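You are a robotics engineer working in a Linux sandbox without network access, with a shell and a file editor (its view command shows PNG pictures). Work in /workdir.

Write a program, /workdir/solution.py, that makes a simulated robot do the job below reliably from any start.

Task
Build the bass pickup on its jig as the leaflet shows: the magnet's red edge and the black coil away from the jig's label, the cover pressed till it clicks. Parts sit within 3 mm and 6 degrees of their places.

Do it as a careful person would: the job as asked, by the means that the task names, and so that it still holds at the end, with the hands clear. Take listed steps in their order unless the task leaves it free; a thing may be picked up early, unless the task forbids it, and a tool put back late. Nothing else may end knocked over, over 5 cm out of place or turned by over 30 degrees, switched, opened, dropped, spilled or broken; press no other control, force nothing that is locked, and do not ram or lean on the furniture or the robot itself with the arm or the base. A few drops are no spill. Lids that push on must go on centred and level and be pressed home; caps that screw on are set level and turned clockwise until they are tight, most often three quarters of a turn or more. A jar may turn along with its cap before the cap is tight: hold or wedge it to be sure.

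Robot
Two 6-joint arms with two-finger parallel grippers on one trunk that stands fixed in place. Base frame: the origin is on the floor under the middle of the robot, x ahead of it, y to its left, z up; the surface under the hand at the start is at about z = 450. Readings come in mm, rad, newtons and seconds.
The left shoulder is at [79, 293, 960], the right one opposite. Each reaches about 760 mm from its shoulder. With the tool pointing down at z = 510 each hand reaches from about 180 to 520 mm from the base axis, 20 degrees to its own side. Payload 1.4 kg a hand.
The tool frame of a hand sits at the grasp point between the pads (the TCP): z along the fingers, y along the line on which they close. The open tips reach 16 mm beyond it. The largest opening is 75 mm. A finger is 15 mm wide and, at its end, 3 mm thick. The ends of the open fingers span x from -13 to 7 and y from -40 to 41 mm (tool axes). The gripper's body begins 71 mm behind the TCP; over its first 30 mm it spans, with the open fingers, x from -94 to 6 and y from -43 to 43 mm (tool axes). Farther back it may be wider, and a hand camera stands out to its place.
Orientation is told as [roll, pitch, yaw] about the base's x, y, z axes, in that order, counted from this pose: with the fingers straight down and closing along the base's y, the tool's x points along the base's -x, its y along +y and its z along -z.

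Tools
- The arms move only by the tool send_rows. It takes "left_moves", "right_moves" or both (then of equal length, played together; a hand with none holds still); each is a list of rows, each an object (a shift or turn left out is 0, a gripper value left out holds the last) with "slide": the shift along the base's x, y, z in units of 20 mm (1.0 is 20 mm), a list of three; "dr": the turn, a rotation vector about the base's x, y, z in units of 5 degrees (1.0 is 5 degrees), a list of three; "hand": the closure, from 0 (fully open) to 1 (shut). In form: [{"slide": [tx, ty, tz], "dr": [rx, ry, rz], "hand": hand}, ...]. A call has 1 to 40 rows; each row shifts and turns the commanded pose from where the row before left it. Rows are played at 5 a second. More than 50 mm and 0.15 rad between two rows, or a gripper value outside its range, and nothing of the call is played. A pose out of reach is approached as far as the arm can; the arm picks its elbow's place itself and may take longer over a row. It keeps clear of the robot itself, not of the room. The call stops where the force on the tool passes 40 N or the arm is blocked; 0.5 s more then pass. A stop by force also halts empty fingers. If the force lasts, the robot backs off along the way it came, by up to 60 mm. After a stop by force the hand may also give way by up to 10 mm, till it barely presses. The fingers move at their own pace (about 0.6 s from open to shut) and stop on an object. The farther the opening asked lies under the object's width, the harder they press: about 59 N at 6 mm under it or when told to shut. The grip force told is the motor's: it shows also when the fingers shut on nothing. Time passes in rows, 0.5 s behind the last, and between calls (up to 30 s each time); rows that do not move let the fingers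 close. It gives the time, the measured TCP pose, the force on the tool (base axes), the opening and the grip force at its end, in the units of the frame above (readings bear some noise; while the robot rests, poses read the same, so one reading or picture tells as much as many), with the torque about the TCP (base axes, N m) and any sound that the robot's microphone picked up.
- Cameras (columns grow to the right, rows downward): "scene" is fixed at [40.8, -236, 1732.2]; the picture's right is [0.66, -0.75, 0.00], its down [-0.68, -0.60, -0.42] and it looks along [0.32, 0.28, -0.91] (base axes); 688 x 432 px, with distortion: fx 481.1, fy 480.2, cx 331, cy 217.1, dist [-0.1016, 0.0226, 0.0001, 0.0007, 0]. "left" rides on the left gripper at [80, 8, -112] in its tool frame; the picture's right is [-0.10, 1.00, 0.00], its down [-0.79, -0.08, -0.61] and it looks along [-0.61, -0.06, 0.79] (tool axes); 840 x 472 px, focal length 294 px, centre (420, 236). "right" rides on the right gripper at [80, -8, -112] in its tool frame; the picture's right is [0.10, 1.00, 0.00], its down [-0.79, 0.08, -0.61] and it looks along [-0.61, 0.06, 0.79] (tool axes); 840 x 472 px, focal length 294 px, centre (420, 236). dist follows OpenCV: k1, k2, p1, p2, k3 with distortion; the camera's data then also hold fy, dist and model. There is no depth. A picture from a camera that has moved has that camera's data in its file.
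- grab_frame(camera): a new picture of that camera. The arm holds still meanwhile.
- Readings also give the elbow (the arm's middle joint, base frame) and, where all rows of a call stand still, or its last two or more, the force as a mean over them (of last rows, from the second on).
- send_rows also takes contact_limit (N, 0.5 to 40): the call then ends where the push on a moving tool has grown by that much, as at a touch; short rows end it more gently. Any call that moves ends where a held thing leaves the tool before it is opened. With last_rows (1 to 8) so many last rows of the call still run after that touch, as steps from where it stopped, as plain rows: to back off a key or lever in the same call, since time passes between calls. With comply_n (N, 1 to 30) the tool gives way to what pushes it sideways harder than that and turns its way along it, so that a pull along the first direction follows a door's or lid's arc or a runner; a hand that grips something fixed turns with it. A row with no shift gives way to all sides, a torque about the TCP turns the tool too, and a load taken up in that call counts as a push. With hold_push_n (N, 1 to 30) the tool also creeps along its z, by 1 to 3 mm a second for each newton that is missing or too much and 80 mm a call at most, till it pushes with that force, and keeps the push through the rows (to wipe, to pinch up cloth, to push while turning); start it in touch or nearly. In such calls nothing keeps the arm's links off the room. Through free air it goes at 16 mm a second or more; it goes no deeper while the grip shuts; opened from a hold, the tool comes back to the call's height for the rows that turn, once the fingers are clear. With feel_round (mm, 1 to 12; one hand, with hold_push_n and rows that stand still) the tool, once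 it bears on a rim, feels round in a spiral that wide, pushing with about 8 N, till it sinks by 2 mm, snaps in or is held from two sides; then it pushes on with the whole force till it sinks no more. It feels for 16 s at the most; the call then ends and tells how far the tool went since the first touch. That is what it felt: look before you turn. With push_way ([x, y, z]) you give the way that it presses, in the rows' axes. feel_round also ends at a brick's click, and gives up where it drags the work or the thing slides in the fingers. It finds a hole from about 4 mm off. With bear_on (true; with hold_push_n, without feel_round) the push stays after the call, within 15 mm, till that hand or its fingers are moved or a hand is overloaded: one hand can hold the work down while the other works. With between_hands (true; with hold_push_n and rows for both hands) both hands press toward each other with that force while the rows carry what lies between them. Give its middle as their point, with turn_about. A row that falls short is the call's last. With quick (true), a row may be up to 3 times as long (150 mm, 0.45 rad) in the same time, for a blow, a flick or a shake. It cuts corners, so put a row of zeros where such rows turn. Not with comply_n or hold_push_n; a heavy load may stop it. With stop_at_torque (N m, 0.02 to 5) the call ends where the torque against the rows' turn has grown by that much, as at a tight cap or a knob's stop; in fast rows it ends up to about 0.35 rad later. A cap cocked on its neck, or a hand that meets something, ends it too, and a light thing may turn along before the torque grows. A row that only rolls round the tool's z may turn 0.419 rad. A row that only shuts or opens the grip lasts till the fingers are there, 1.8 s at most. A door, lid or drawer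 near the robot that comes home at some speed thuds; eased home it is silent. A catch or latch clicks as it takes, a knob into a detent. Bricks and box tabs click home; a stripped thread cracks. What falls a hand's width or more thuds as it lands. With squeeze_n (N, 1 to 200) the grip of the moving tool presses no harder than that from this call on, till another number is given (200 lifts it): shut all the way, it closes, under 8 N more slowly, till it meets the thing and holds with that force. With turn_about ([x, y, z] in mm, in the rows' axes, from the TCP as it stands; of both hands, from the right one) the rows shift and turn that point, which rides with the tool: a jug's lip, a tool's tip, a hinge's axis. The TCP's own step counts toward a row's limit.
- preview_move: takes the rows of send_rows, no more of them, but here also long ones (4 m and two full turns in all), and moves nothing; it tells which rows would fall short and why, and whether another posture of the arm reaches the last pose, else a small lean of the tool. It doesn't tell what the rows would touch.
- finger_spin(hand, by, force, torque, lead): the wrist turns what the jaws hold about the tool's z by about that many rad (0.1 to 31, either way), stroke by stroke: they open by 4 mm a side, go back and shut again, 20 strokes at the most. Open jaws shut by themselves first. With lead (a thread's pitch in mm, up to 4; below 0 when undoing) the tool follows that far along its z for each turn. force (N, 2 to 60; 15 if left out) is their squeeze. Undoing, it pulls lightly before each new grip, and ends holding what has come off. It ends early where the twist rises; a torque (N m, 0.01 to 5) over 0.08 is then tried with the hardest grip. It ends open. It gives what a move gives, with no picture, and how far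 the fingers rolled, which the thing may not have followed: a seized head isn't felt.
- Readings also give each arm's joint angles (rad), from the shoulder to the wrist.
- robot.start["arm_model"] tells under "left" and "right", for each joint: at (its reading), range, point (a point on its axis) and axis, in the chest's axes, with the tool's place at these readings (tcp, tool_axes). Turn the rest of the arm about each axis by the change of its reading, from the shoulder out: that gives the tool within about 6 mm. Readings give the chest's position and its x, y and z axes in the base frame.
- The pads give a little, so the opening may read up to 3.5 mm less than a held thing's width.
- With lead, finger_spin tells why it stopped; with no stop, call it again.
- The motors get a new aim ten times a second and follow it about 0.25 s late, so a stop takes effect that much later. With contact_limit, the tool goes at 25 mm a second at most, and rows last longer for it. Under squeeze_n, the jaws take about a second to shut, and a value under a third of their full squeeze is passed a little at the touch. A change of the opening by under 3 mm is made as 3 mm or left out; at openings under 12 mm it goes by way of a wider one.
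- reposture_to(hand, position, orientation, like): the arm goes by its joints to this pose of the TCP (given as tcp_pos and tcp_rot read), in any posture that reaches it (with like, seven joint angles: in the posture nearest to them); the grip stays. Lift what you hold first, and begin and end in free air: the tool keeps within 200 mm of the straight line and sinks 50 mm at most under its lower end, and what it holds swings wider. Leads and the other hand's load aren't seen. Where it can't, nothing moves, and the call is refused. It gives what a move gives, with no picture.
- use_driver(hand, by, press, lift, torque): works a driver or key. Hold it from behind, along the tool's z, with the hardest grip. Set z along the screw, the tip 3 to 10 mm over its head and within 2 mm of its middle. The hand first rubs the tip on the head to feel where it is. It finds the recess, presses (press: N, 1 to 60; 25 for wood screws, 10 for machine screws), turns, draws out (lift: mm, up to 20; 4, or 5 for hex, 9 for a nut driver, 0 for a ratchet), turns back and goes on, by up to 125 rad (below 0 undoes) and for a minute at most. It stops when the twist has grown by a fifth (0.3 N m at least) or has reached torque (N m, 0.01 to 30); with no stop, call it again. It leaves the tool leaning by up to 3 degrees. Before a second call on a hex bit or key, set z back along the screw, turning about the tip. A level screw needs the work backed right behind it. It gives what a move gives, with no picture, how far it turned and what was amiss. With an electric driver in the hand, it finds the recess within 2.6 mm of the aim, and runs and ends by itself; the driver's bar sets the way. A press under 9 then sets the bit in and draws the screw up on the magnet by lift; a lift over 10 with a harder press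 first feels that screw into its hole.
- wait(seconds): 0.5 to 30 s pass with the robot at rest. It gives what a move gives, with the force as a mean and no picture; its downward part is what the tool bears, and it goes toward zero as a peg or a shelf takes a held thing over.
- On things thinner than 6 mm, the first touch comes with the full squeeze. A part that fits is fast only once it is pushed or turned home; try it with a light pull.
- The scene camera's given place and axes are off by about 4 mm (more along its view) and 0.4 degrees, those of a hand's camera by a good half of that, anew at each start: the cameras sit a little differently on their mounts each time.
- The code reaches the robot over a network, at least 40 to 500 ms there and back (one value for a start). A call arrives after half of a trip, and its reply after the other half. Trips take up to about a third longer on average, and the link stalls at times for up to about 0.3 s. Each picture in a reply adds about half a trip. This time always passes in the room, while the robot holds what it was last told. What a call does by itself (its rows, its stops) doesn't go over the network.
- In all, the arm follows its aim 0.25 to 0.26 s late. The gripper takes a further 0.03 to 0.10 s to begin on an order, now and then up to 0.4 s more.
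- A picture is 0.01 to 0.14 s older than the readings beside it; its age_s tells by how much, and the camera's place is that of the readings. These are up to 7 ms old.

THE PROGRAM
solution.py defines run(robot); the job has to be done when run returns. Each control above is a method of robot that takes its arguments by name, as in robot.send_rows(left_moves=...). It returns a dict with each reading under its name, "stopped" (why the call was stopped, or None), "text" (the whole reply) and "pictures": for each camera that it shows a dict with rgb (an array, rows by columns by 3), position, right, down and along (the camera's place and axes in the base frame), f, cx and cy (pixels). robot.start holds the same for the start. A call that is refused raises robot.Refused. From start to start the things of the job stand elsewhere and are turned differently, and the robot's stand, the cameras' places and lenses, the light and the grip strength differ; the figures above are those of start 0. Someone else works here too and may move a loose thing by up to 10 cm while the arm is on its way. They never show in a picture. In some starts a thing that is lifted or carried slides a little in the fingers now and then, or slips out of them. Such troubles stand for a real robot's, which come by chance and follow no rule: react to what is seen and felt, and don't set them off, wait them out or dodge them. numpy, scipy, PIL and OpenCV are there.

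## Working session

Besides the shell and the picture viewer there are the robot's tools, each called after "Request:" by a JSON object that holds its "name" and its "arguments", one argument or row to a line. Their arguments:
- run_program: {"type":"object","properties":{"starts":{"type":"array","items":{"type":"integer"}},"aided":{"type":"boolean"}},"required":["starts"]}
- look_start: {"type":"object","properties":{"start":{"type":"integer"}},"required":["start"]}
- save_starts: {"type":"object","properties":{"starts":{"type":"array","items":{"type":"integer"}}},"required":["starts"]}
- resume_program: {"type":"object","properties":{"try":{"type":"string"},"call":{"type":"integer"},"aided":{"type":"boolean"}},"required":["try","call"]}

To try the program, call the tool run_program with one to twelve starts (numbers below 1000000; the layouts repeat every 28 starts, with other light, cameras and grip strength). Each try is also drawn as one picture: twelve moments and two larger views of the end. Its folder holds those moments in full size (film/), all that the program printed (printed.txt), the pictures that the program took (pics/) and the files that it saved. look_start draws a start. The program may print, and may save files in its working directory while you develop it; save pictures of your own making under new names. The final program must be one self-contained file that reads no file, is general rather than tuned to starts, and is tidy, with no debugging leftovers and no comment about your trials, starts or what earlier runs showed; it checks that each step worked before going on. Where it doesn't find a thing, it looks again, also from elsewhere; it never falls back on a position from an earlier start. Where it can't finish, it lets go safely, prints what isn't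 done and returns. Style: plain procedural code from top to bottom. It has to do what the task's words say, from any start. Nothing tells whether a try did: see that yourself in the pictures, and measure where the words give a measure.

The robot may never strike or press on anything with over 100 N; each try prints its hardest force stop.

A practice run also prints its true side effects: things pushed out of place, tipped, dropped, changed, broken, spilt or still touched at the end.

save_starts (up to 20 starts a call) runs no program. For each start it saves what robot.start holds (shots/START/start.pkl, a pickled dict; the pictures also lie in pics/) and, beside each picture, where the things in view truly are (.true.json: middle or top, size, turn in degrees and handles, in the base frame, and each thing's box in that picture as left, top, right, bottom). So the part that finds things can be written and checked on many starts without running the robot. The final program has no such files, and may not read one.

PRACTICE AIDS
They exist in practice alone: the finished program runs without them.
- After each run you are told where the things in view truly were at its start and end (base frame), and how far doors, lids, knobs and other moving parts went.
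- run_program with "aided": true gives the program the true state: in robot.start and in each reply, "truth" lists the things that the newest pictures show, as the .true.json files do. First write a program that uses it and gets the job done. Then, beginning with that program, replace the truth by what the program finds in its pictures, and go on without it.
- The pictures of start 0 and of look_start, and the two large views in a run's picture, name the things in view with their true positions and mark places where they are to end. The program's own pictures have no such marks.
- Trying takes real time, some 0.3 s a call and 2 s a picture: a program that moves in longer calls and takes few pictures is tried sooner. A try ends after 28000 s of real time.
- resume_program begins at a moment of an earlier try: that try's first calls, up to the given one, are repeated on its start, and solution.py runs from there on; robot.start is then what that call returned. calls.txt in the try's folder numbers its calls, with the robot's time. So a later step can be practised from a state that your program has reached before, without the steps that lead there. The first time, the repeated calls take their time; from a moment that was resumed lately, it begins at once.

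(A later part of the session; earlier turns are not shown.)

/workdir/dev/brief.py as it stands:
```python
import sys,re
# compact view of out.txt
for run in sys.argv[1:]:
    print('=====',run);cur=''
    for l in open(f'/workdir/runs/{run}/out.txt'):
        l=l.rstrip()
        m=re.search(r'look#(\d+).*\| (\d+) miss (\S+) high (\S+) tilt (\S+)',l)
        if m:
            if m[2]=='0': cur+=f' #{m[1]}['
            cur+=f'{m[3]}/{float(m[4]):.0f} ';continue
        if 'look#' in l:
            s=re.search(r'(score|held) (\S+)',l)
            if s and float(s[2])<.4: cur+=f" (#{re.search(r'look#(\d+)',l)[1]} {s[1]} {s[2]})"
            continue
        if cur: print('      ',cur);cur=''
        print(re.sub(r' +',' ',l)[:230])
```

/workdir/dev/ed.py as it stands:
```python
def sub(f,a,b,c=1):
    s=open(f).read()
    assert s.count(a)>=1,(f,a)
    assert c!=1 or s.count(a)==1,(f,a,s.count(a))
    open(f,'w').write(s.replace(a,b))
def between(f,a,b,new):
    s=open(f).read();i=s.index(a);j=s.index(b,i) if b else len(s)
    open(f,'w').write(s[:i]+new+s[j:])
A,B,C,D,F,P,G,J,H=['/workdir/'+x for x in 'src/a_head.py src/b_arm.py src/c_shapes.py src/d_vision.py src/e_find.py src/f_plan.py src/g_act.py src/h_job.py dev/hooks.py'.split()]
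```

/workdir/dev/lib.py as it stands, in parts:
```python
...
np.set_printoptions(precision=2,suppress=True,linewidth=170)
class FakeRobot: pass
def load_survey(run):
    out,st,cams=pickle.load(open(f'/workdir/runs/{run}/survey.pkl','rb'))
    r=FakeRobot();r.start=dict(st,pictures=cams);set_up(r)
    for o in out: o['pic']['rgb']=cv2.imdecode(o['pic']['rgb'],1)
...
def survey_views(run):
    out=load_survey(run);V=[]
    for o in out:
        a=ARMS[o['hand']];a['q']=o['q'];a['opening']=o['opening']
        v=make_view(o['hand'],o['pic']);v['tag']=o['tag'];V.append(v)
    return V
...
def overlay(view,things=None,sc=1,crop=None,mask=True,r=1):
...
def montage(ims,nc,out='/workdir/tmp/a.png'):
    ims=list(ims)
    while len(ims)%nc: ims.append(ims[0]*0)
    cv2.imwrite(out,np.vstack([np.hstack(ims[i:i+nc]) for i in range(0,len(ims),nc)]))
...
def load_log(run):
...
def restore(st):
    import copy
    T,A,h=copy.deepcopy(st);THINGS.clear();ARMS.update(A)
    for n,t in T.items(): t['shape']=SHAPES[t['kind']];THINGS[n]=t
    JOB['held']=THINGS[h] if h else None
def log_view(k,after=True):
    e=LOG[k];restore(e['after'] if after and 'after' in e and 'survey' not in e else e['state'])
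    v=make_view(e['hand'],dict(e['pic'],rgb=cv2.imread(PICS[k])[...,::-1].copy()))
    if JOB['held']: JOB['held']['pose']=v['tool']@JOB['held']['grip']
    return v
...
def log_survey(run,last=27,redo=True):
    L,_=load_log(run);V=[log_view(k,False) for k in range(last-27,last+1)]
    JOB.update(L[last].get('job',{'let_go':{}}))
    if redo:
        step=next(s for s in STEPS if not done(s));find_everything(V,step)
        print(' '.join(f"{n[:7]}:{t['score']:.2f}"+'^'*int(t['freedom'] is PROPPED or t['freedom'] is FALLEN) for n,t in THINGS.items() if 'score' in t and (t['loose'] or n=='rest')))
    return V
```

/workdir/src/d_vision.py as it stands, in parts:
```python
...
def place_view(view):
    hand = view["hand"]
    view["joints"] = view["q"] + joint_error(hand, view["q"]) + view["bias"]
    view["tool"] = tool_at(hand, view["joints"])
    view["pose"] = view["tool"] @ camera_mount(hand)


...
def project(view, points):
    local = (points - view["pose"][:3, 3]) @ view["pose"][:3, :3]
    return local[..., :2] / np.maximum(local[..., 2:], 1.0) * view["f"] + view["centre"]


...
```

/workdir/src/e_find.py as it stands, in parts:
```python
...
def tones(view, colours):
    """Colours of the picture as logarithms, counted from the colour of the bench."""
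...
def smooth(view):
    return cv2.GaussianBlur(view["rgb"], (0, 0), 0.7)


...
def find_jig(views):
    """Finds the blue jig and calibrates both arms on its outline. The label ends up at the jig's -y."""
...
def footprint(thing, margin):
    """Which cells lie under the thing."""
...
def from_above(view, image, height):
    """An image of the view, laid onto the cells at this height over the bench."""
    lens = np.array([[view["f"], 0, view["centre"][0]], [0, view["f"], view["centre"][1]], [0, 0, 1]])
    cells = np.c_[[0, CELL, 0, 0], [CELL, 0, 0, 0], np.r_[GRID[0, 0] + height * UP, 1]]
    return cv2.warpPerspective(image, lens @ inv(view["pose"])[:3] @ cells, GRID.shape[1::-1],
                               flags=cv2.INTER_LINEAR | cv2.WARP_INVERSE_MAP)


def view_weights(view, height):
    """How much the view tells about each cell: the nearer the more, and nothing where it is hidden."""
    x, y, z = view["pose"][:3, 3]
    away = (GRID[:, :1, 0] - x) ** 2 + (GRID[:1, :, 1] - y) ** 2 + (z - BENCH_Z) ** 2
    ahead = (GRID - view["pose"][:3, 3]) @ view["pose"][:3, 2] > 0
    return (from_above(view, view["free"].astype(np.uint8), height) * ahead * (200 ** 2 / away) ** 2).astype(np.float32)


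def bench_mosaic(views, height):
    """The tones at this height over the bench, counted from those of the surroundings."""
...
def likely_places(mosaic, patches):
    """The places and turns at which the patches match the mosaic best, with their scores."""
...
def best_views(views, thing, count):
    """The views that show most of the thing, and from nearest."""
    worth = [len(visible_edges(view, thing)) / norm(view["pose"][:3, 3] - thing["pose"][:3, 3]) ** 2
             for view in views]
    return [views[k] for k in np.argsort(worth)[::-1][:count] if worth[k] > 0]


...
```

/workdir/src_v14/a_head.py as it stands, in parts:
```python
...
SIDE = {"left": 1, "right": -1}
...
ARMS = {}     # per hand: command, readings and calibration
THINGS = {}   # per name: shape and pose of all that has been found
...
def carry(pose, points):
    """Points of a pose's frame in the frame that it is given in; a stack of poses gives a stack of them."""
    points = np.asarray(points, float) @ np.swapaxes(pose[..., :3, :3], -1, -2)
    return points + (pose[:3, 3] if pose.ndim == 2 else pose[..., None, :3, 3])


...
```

```bash
cd /workdir && grep -E 'LOST|CUT|>>' runs/02[12]_*/out.txt | cut -c6-150 | grep -v 'CUT stopped in row.*held thing' | head -60; python dev/brief.py 022_start10 | cut -c1-230 | grep -v -E 'dip|at place' | tail -32
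```

```text
021_start0/out.txt:    0   !!CUT []
021_start0/out.txt:    1   !!CUT []
021_start4/out.txt:    0   !!CUT []
021_start4/out.txt:    1   !!CUT []
021_start4/out.txt: 1155   >> heard: snap
021_start7/out.txt:    0   !!CUT []
021_start7/out.txt:    1   !!CUT []
022_start0/out.txt: 1313   >> heard: snap
022_start21/out.txt:  247  LOST magnet 0.00 [ 431.33 -161.99  792.89]
022_start21/out.txt: 3966   !!CUT stopped in row 3 (right hand): the force on the tool passed its limit at 40 N (the readings are from after the 
022_start21/out.txt: 3967   >> stops so far: 1, the hardest at 40 N
022_start21/out.txt: 3972   >> stops so far: 1, the hardest at 40 N
022_start21/out.txt: 3976   >> stops so far: 1, the hardest at 40 N
022_start21/out.txt: 3978   >> stops so far: 1, the hardest at 40 N
022_start21/out.txt: 3980   >> stops so far: 1, the hardest at 40 N
022_start21/out.txt: 3982   >> stops so far: 1, the hardest at 40 N
022_start21/out.txt: 3986   >> stops so far: 1, the hardest at 40 N
022_start21/out.txt: 3989   >> stops so far: 1, the hardest at 40 N
022_start21/out.txt: 3993   >> stops so far: 1, the hardest at 40 N
022_start21/out.txt: 3997   >> stops so far: 1, the hardest at 40 N
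022_start21/out.txt: 3999   >> stops so far: 1, the hardest at 40 N
022_start21/out.txt: 4001   >> stops so far: 1, the hardest at 40 N
022_start21/out.txt: 4003   >> stops so far: 1, the hardest at 40 N
022_start21/out.txt: 4005   >> stops so far: 1, the hardest at 40 N
022_start21/out.txt: 4007   >> stops so far: 1, the hardest at 40 N
022_start21/out.txt: 4009   >> stops so far: 1, the hardest at 40 N
022_start21/out.txt: 4010   >> stops so far: 1, the hardest at 40 N
022_start21/out.txt: 4011   >> stops so far: 1, the hardest at 40 N
022_start21/out.txt: 4012   >> stops so far: 1, the hardest at 40 N
022_start21/out.txt: 4013   >> stops so far: 1, the hardest at 40 N
022_start21/out.txt: 4014   >> stops so far: 1, the hardest at 40 N
022_start21/out.txt: 4015   >> stops so far: 1, the hardest at 40 N
022_start21/out.txt: 4016   >> stops so far: 1, the hardest at 40 N
022_start21/out.txt: 4017   >> stops so far: 1, the hardest at 40 N
022_start21/out.txt: 4018   >> stops so far: 1, the hardest at 40 N
022_start21/out.txt: 4019   >> stops so far: 1, the hardest at 40 N
022_start21/out.txt: 4020   >> stops so far: 1, the hardest at 40 N
022_start21/out.txt: 4023   >> stops so far: 1, the hardest at 40 N
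022_start21/out.txt: 4026   >> stops so far: 1, the hardest at 40 N
022_start21/out.txt: 4028   >> stops so far: 1, the hardest at 40 N
022_start21/out.txt: 4036   >> stops so far: 1, the hardest at 40 N
022_start21/out.txt: 4042   >> stops so far: 1, the hardest at 40 N
022_start21/out.txt: 4046   >> stops so far: 1, the hardest at 40 N
022_start21/out.txt: 4050   >> stops so far: 1, the hardest at 40 N
022_start21/out.txt: 4052   >> stops so far: 1, the hardest at 40 N
022_start21/out.txt: 4054   >> stops so far: 1, the hardest at 40 N
022_start21/out.txt: 4058   >> stops so far: 1, the hardest at 40 N
022_start21/out.txt: 4067   >> stops so far: 1, the hardest at 40 N
022_start21/out.txt: 4071   >> stops so far: 1, the hardest at 40 N
022_start21/out.txt: 4072   >> stops so far: 1, the hardest at 40 N
022_start21/out.txt: 4074   >> stops so far: 1, the hardest at 40 N
022_start21/out.txt: 4076   >> stops so far: 1, the hardest at 40 N
022_start21/out.txt: 4078   >> stops so far: 1, the hardest at 40 N
022_start21/out.txt: 4080   >> stops so far: 1, the hardest at 40 N
022_start21/out.txt: 4082   >> stops so far: 1, the hardest at 40 N
022_start21/out.txt: 4084   >> stops so far: 1, the hardest at 40 N
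022_start21/out.txt: 4085   >> stops so far: 1, the hardest at 40 N
022_start21/out.txt: 4087   >> stops so far: 1, the hardest at 40 N
022_start21/out.txt: 4089   >> stops so far: 1, the hardest at 40 N
022_start21/out.txt: 4091   >> stops so far: 1, the hardest at 40 N
        #221[6.6/6 
       6.8/1 5.5/1 4.4/0 4.2/0 3.5/0  #227[6.6/6 
       6.8/1 6.3/1 4.3/0 3.7/-0 4.7/-0 5.3/0 5.4/0 4.8/0 5.0/0 6.3/0 6.0/1 6.3/1 7.0/1 6.9/1 5.5/1 5.1/1  (#244 score 0.24)
 1153 pick False open 27.80 off
 1276 SURVEY#272 True rest:0.68 ring:0.83 pole 1:0.41 pole 2:0.68^
 1276 built plate:0.81 magnet:0.00 coil:0.69 coil:0.72 pole:0.48 pole:0.56 pole:0.55 pole:0.50 pole:0.47 pole:0.62
 1276 PLAN pole 1 left 0.96 (316,283) yaw-60 lean0 tip [ 0. 0. 14.] skew 0.00 open 28
        #274[4.8/7 
       5.1/0 2.8/0  #277[6.5/7 
       6.3/1 5.6/1 6.3/1 6.8/1 7.0/1 9.2/2 6.2/6 
       6.5/1 7.3/2 9.7/2 7.1/7 
       7.2/1  (#290 score 0.23)
 1382 pick False open 27.80 off
 1508 SURVEY#318 True rest:0.68 ring:0.85 pole 1:0.60^ pole 2:0.59^
 1508 built plate:0.80 magnet:0.00 coil:0.69 coil:0.72 pole:0.51 pole:0.48 pole:0.58 pole:0.56 pole:0.42 pole:0.57
 1508 PLAN pole 1 none
 1508 PLAN pole 2 none
 1666 SURVEY#346 True rest:0.68 ring:0.85 pole 1:0.31 pole 2:0.30^
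 1666 built plate:0.79 magnet:0.00 coil:0.65 coil:0.73 pole:0.52 pole:0.55 pole:0.56 pole:0.53 pole:0.52 pole:0.60
 1666 PLAN pole 1 left 1.12 (347,250) yaw-90 lean-0 tip [ 0. 0. 14.] skew 0.00 open 22
        #348[5.9/9 
       4.8/1 4.9/1 5.8/1 7.0/1 8.8/1 10.3/1 6.8/9 
       7.0/-1 7.9/-2 10.7/-0 5.0/8 
       5.3/0 6.7/0 9.9/0 4.4/9 
       4.6/0  #365[5.7/9 
       6.3/1 6.6/3 
        (#368 score 0.07)
 1818 pick False open 21.50 off
 1946 SURVEY#396 True rest:0.68 ring:0.85 pole 1:0.67^ pole 2:0.62^
 1946 built plate:0.82 magnet:0.00 coil:0.67 coil:0.75 pole:0.50 pole:0.51 pole:0.55 pole:0.53 pole:0.48 pole:0.56
 1946 PLAN pole 1 none
 1946 PLAN pole 2 none
```

```bash
cd /workdir && grep -E 'LOST' runs/02[12]_*/out.txt | cut -c6-150; cat > tmp/q1.py <<'E'
exec(open('/workdir/dev/lib.py').read())
load_log('022_start10')
T=LOG[318]['after'][0]
for n in ('pole 1','pole 2'): print(n,carry(T[n]['pose'],[0,0,12.5]),T[n]['pose'][:3,2])
V=[log_view(k,False) for k in range(291,305)]
restore(LOG[318]['after']);p=THINGS['pole 1']
V=best_views(V,p,6);ims=[]
for v in V:
    c=project(v,p['pose'][:3,3]);ims.append(overlay(v,[THINGS['pole 1'],THINGS['pole 2']],sc=3,crop=(c[0],c[1],160,120),r=.7))
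montage(ims,3)
E
python tmp/q1.py
```

```text
022_start21/out.txt:  247  LOST magnet 0.00 [ 431.33 -161.99  792.89]
022_start3/out.txt:  223  LOST plate 0.00 [419.6   68.72 774.8 ]
022_start3/out.txt:  442  LOST plate 51.40 [428.63  73.08 762.64]
022_start3/out.txt:  925  LOST black coil 0.00 [270.38 -98.99 791.35]
022_start6/out.txt:  380  LOST cream coil 0.00 [537.49 -89.39 784.6 ]
pole 1 [424.45  80.06 743.43] [-0.11 -0.96  0.26]
pole 2 [423.47  33.11 743.52] [ 0.06  1.   -0.03]
```

View /workdir/tmp/a.png

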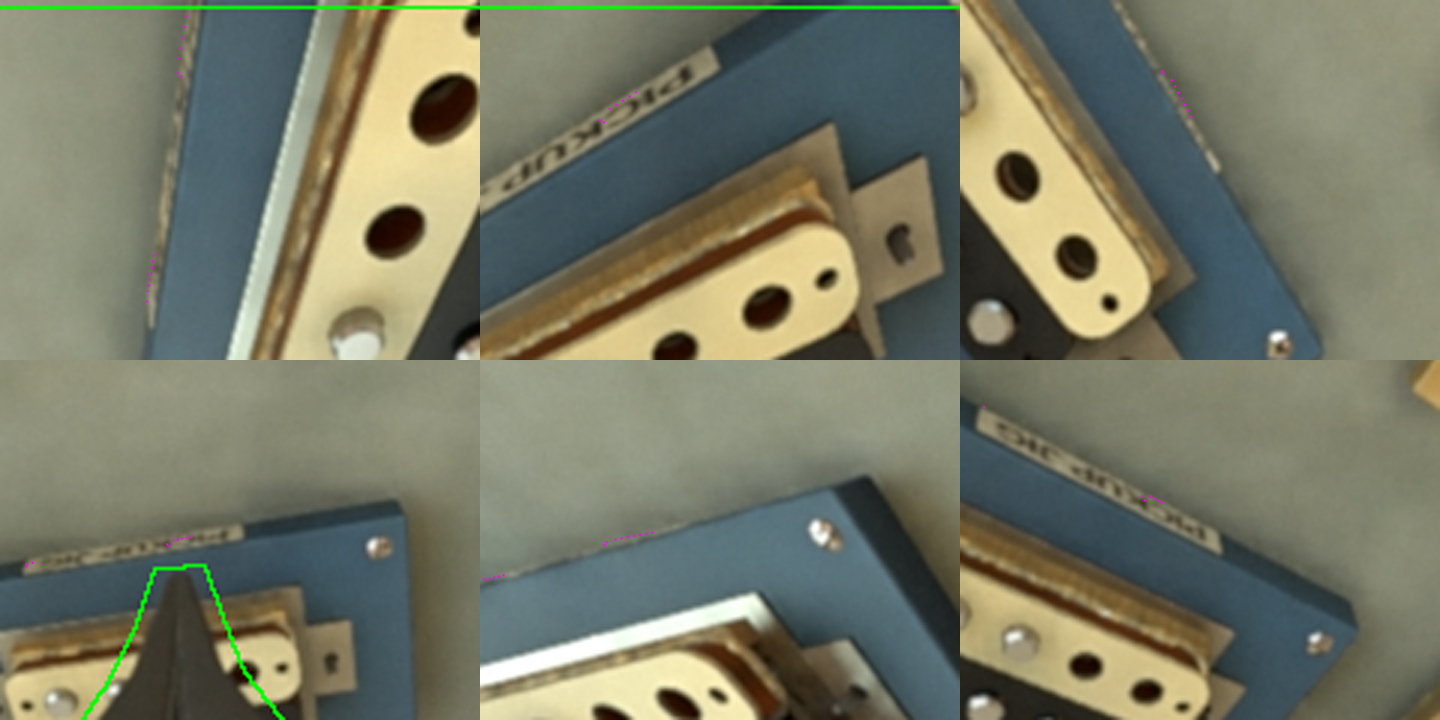

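```bash
cd /workdir && python dev/brief.py 022_start6 | awk '/PLAN cover/{p=1} p' | cut -c1-230; python dev/brief.py 022_start0 | awk '/PLAN cover/{p=1} p' | cut -c1-200 | head -70
```

```text
 1437 PLAN cover right 1.51 (256,-114) yaw86 lean-0 tip [-10. 0. 7.] skew 0.00 open 74
        #248[2.0/2  #249[2.3/2 
 1461 dip True 0.61 [-1.15 -0.64 -1.58] [-0.1, -1.1, 0.5]
       2.5/0 3.0/1 1.0/0 
 1472 pick True open 55.50 off [ 1. 0. 0.5 0. -0.6 0. ]
 1472 to ('plate', True, '(413,-41) yaw91 lean-0')
        #255[4.2/0 2.9/1 0.6/1 
 1495 dip True 6.44 [-2.33 -2.51 -7.07] [-0.8, -1.7, -0.1]
 1499 enter True [ 1.2 1.1 9.3 0.2 1.1 -0.1] [4.3, 3.8, 4.0]
 1505 place True
 1505 SEATED cover False [-0.3 -0. 1.6 0.1 -0.1 0.1]
        #261[4.3/0 2.8/0 1.1/0 
 1539 dip False 10.00 [-1.21 -1.38 -5.19] [0.8, 0.9, 2.1]
 1550 >> heard: snap
 1553 press True [-0.31 0.01 -1.05] (414,-32) yaw46 lean10 4N:-0.3 7N:-0.5 12N:-1.0 13N:-1.2 16N:-1.6 19N:-1.9 21N:-3.9 24N:-4.9 2N:-1.1
 1558 SEATED cover True [ 0. 0.2 0.7 0.2 0.1 -0. ]
 1558 PLAN ring right 3.93 (547,-22) yaw148 lean-15 tip [-10. 33. 7.] skew 0.00 open 26
        #266[1.3/-7 
 1581 dip True -5.57 [4.19 4.15 8.73] [0.7, 0.4, 0.1]
       2.9/2  #268[1.9/3 
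 1593 dip True 1.62 [-1.59 0.22 -3.99] [4.4, 3.7, -1.3]
       2.2/-3 
 1600 dip True -1.75 [-1.42 0.25 0.63] [2.4, 2.6, -0.1]
       2.6/-1 1.3/0 
 1609 pick True open 7.20 off [ 0.4 0. 0.5 0. -0.5 0. ]
 1609 to ('cover', True, '(380,-38) yaw91 lean-15')
        #274[6.8/5 
 1624 dip True 3.60 [-0.94 -0.77 -1.71] [-2.5, -3.2, -1.1]
       6.8/2 7.7/5 
 1634 dip True 4.19 [-3.41 -1.93 -7.09] [-1.4, -1.1, 0.6]
       8.7/-1 6.8/-4 
 1642 dip True -2.94 [1.38 0.48 2.76] [-0.3, -0.2, 0.2]
       6.6/-1 3.2/-1 3.0/-1 1.4/-2 
 1664 dip False 4.48 [-1.73 -1.71 -3.73] [-5.0, -5.3, 1.7]
 1667 draw [ 3.5 -3.4 25.7 3.6 4.5 -0.5] -> [-0.9 1. 21.9 4.5 5.5 -0.4] [6.0, 5.1, 0.0]
 1673 dip True 0.39 [ 0.2 -0.3 -0.47] [0.8, -0.6, -0.5]
 1677 enter True [ 0.4 0.5 18.6 0.1 0.2 -0.1] [2.2, 1.7, 0.7]
 1683 place True
 1683 SEATED ring True [ 0.3 -0.3 1.3 0. 0.3 -0. ]
 1171 PLAN cover right 1.69 (263,-199) yaw-46 lean-5 tip [10. 0. 7.] skew 0.00 open 74
        #226[4.7/2 1.6/3  #228[2.6/2 
 1205 dip True 1.20 [-3.33 -0.53 -3.02] [-1.5, 0.2, 2.1]
       2.6/-1 3.3/-0 2.1/-0 0.0/-1 
 1219 pick True open 55.50 off [ 0.1 0. -0.7 -0. -1.2 0. ]
 1219 to ('plate', True, '(421,-31) yaw92 lean-6')
        #235[4.9/6 
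 1236 dip True 4.68 [-1.44 -1.3 -8.47] [-5.6, -5.7, 1.2]
       6.3/-3 2.2/-2 2.8/-2 3.0/-2 2.8/-3 2.9/-3 2.8/-3 2.9/-3 1.2/-4 
 1259 dip True 1.82 [-0.02 -3. -6.75] [-1.2, -0.1, 0.7]
 1263 enter True [-0.1 1.7 8.2 -0.7 -0.2 -0.2] [1.4, 1.4, 1.5]
 1269 place True
 1269 SEATED cover False [-0. 0.5 1.8 -0.8 0.1 -0.1]
        #248[7.4/1 0.7/1 
 1303 dip False 10.00 [-3.29 -1.96 -6.65] [0.4, 0.4, 4.9]
 1313 >> heard: snap
 1317 press True [ 0.04 0.24 -1.1 ] (420,-24) yaw47 lean8 7N:0.2 12N:-0.0 16N:-0.1 17N:-0.6 20N:-1.0 22N:-2.6 26N:-2.6 5N:-1.1
 1322 SEATED cover True [-0.1 0.2 0.7 -0.1 0.1 -0.1]
 1322 PLAN ring right 4.25 (518,1) yaw70 lean25 tip [-10. 33. 8.] skew 0.00 open 26
        #252[6.5/3 4.8/1 7.4/1 11.2/0 5.8/2 5.7/1 12.8/-0 5.3/5 4.6/3  #261[4.4/11 
 1368 dip True 9.92 [ -5.04 -1.87 -12.92] [-2.1, -0.7, 1.3]
       4.2/-2 
 1383 dip False -1.07 [ 0.67 -0.22 0.34] [-5.4, -2.9, 1.9]
       4.4/-2 
 1397 dip False -0.60 [-0.9 0.32 -0.36] [-3.2, -1.6, 0.8]
       4.0/-2 
 1411 dip False -1.08 [-1.88 -2.73 -2.9 ] [-2.1, -0.6, 0.6]
       2.2/-5 
 1427 dip False -4.08 [-0.61 -0.47 -0.58] [2.9, 1.9, 1.8]
       1.9/-6 
 1445 dip False -4.65 [ 0.27 -0.64 -0.09] [0.4, 0.8, 2.2]
       1.9/-6 
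 1463 dip False -4.67 [-0.37 0.2 0.91] [-2.9, -2.0, 1.1]
       1.6/-5 
 1480 dip False -3.56 [-0.41 -0.47 0.01] [0.0, -0.3, 0.3]
       1.6/-4 
 1497 dip False -3.46 [-0.7 -0.67 -1.16] [1.9, 0.7, 0.7]
       1.8/-6 
 1515 dip False -4.70 [1.57 0.84 6.16] [2.0, 1.7, 0.8]
       2.2/0 4.6/2 4.2/2 3.1/2 3.1/2 2.8/1 
 1536 pick True open 6.80 off [2.7 0. 0. 0. 1. 0. ]
 1536 to ('cover', True, '(388,-38) yaw92 lean26')
        #279[7.9/-4 
 1564 dip True -2.49 [2. 1.79 6.52] [1.0, 0.0, -0.7]
       7.4/3 
 1573 dip True 1.73 [-2.32 -0.72 -6.65] [-1.3, -1.0, -0.8]
       6.8/-4 
 1589 dip False -2.67 [1.28 0.52 2.59] [-1.0, -0.7, 0.0]
       6.5/-1 5.9/-0 3.0/-0 1.2/-0 
 1606 dip True 5.89 [-2. -1.58 -6.46] [-1.5, 0.2, 0.2]
 1608 draw [ 4.8 -5.5 24.4 4.3 1.2 -0. ] -> [ 0.6 -3.7 23.2 4.3 2.4 0.8] [-0.5, 0.1, 0.0]
 1622 dip False 1.74 [ 0.66 -1.54 -0.54] [-0.7, -0.3, 1.3]
 1625 draw [-1. -4.3 22.7 4.6 2.7 0.8] -> [-0.8 -3.4 22.7 4.7 2.8 0.8] [1.3, 0.1, 2.2]
 1638 dip False 1.20 [-0.54 0.46 -0.21] [0.7, 0.0, 1.4]
 1640 draw [-0.3 -2.9 22.5 4.9 2.7 0.9] -> [-0.5 -2. 22.3 5. 2.9 1.4] [-0.1, 0.8, 0.7]
 1654 dip False 0.83 [-0.02 0.16 -0.48] [-1.3, 0.0, 2.5]
 1654 enter False [-0.3 -2. 21.8 5. 2.7 1.8] [-1.3, 0.0, 2.5]
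        #287[8.9/-2 7.3/-2 4.6/-2 1.4/-2 
 1680 dip True 4.07 [-0.29 0.27 -4.24] [-1.8, -0.8, 1.8]
 1682 draw [ 5.7 -6.6 24.9 4.8 0.3 0.6] -> [ 2.6 -5. 24. 4.8 1. 1.9] [-1.0, -0.3, 1.2]
 1696 dip False 2.48 [-0.2 -1.96 -1.04] [-1.2, 0.2, 1.1]
 1699 draw [ 0.6 -4.7 23. 5.1 1.6 1.9] -> [ 0.9 -4.3 23. 4.9 1.6 2.9] [0.3, 1.2, 2.0]
 1712 dip False 1.42 [-0.88 0.62 0.01] [0.9, 0.4, 1.1]
 1714 draw [ 1.6 -3.4 23. 5.1 1.6 3.1] -> [ 0.9 -3.3 22.7 5. 1.7 3.6] [-1.2, -1.1, 1.7]
 1727 dip False 1.16 [-0.32 -1.06 -0.16] [1.6, 0.3, 2.5]
 1727 enter False [-0.2 -3. 22.5 5. 2. 4.1] [1.6, 0.3, 2.5]
        #292[11.8/-4 9.2/-5 9.3/-5 9.1/-5 8.9/-5 
 1767 dip False -3.94 [1.12 1.14 3.18] [-0.6, -1.1, 0.5]
       8.7/-2 5.6/-2 4.9/-2 2.5/-2 2.1/-2 
 1782 dip True 4.12 [-1.01 0.85 -4.26] [-1.4, -1.0, 0.3]
```

```bash
cd /workdir && grep -h SURVEY runs/022_start10/out.txt | cut -c1-200 | head -3; cat > tmp/q1.py <<'E'
exec(open('/workdir/dev/lib.py').read())
ims=[]
for run,last in (('022_start3',183),('022_start10',272)):
    V=log_survey(run,last,False);restore(LOG[last]['after'])
    c=LOG[27]['after'][0].get('cover');print(c and c['pose'][:3,3])
    m=bench_mosaic(V,12);im=np.clip(np.exp(m)*135-10,0,255).astype(np.uint8)[::-1,::-1,::-1]
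    ims.append(cv2.resize(im,None,fx=2.4,fy=2.4))
    taken = np.any([footprint(thing, 3) for thing in THINGS.values() if thing["kind"] != "pole"], axis=0)
    print(np.array(sorted(likely_places(bench_mosaic(V,23)*~taken[...,None],LOOKS['cover'][2]),reverse=True)[:5]))
montage(ims,2)
E
python tmp/q1.py
```

```text
  127 SURVEY#27 True ring:0.77 cream c:0.63 black c:0.68 magnet:0.84 plate:0.77^ rest:0.68 pole 1:0.57 pole 2:0.56 pole 3:0.55 pole 4:0.52 pole 5:0.51 pole 6:0.50 pole 7:0.47 pole 8:0.51^
 1055 SURVEY#219 True rest:0.68 ring:0.83 pole 1:0.41 pole 2:0.61^
 1276 SURVEY#272 True rest:0.68 ring:0.83 pole 1:0.41 pole 2:0.68^
[296.21   4.19 740.23]
[[   0.79  300.     12.      2.36]
 [   0.71  506.   -314.      0.  ]
 [   0.71  446.   -276.      2.36]
 [   0.7   554.   -312.      0.  ]
 [   0.7   416.   -264.      2.97]]
None
[[   0.75  542.   -290.      1.57]
 [   0.74  524.   -312.      0.  ]
 [   0.73  400.   -268.      0.35]
 [   0.73  436.   -262.      0.  ]
 [   0.72  550.   -266.      0.  ]]
```

View /workdir/tmp/a.png

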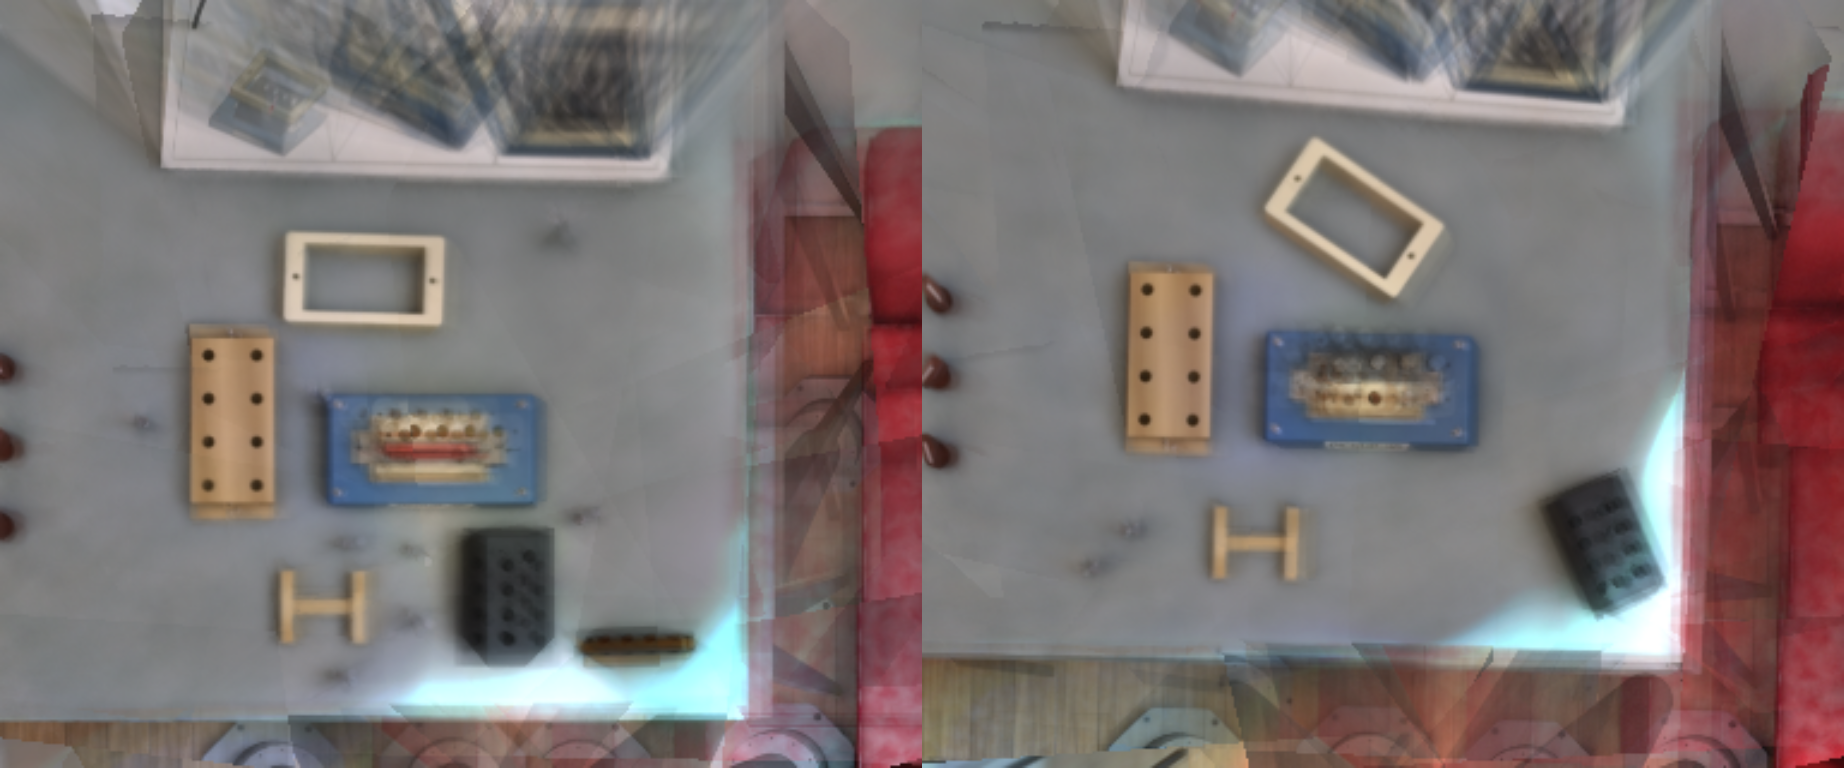

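```bash
cd /workdir && python - <<'E'
exec(open('dev/ed.py').read())
between(F,'def bench_mosaic','def likely_places','''def bench_mosaic(views, height):
    """The tones at this height over the bench, counted from those of the bare bench nearby; NaN beyond it."""
    total, weights = 0, 1e-6
    for view in views:
        weight = view_weights(view, height)[..., None]
        total, weights = total + weight * tones(view, from_above(view, smooth(view), height)), weights + weight
    mosaic, bench = total / weights, 0
    for limit in (0.3, 0.2, 0.12):
        bare = (abs(mosaic - bench).max(2) < limit) & (np.ptp(mosaic - bench, axis=2) < limit / 2)
        bare = cv2.morphologyEx((bare & (weights[..., 0] > 0.005)).astype(np.uint8), cv2.MORPH_OPEN, np.ones((5, 5)))
        _, labels, stats, _ = cv2.connectedComponentsWithStats(bare)
        bare = np.isin(labels, 1 + np.flatnonzero(stats[1:, 4] > 0.2 * stats[1:, 4].max(initial=0)))
        sums = cv2.GaussianBlur(np.dstack([mosaic * bare[..., None], bare]).astype(np.float32), (0, 0), 20)
        bench = sums[..., :3] / (sums[..., 3:] + 1e-3)
    inside = np.zeros(bare.shape, np.uint8)
    cv2.fillConvexPoly(inside, cv2.convexHull(np.argwhere(bare)[:, ::-1]), 1)
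    return np.where(inside[..., None] & (weights > 0.005), mosaic - bench, np.nan).astype(np.float32)


''')
E
cat > tmp/q1.py <<'E'
exec(open('/workdir/dev/lib.py').read())
ims=[]
for run in [f'022_start{k}' for k in (0,2,3,4,6,9,10,13,21)]+['011_start12','011_start16','011_start1']:
    if run[:3]=='022':
        L,_=load_log(run);A=L[27]['after'][1];V=[]
        for k in range(28):
            v=log_view(k,False)
            for h in SIDE: ARMS[h]['errors']=A[h]['errors']
            place_view(v);V.append(v)
    else: V=survey_views(run);find_jig(V)
    m=bench_mosaic(V,12);im=np.clip(np.exp(np.nan_to_num(m,nan=-.5))*135-10,0,255).astype(np.uint8)[::-1,::-1,::-1]
    ims.append(cv2.resize(im,None,fx=1.25,fy=1.25))
montage(ims,4)
E
python tmp/q1.py
```

```text
Traceback (most recent call last):
  File "/workdir/src/b_arm.py", line 182, in reset_command
    reply = JOB["robot"].reposture_to(hand=hand, position=(position + 3 * UP).tolist(), orientation=list(angles))
            ^^^^^^^^^^^^^^^^^^^^^^^^^
AttributeError: 'FakeRobot' object has no attribute 'reposture_to'

During handling of the above exception, another exception occurred:

Traceback (most recent call last):
  File "/workdir/tmp/q1.py", line 10, in <module>
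    else: V=survey_views(run);find_jig(V)
            ~~~~~~~~~~~~^^^^^
  File "<string>", line 15, in survey_views
  File "<string>", line 11, in load_survey
  File "/workdir/src/b_arm.py", line 155, in set_up
    reset_command(hand)
    ~~~~~~~~~~~~~^^^^^^
  File "/workdir/src/b_arm.py", line 184, in reset_command
    except JOB["robot"].Refused:
           ^^^^^^^^^^^^^^^^^^^^
AttributeError: 'FakeRobot' object has no attribute 'Refused'
```

View /workdir/tmp/a.png

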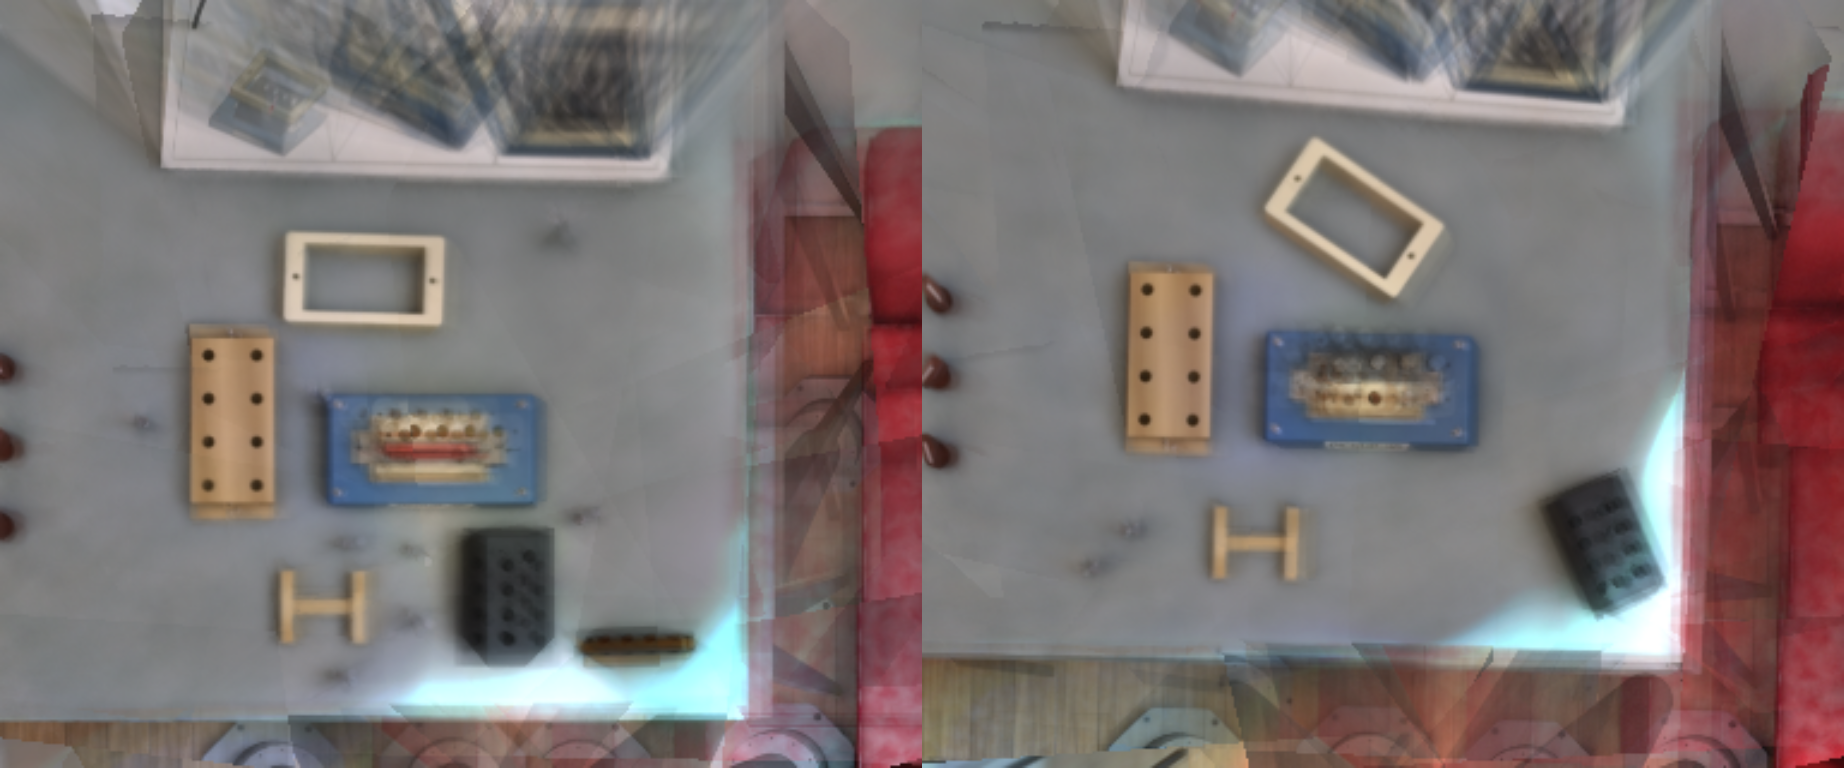

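```bash
cd /workdir && python - <<'E'
exec(open('dev/ed.py').read())
sub('dev/lib.py','class FakeRobot: pass','''class FakeRobot:
    Refused=KeyError
    def reposture_to(s,**k): raise KeyError
    def preview_move(s,**k): return {'text':''}''')
E
python tmp/q1.py
```

```text
(no output)
```

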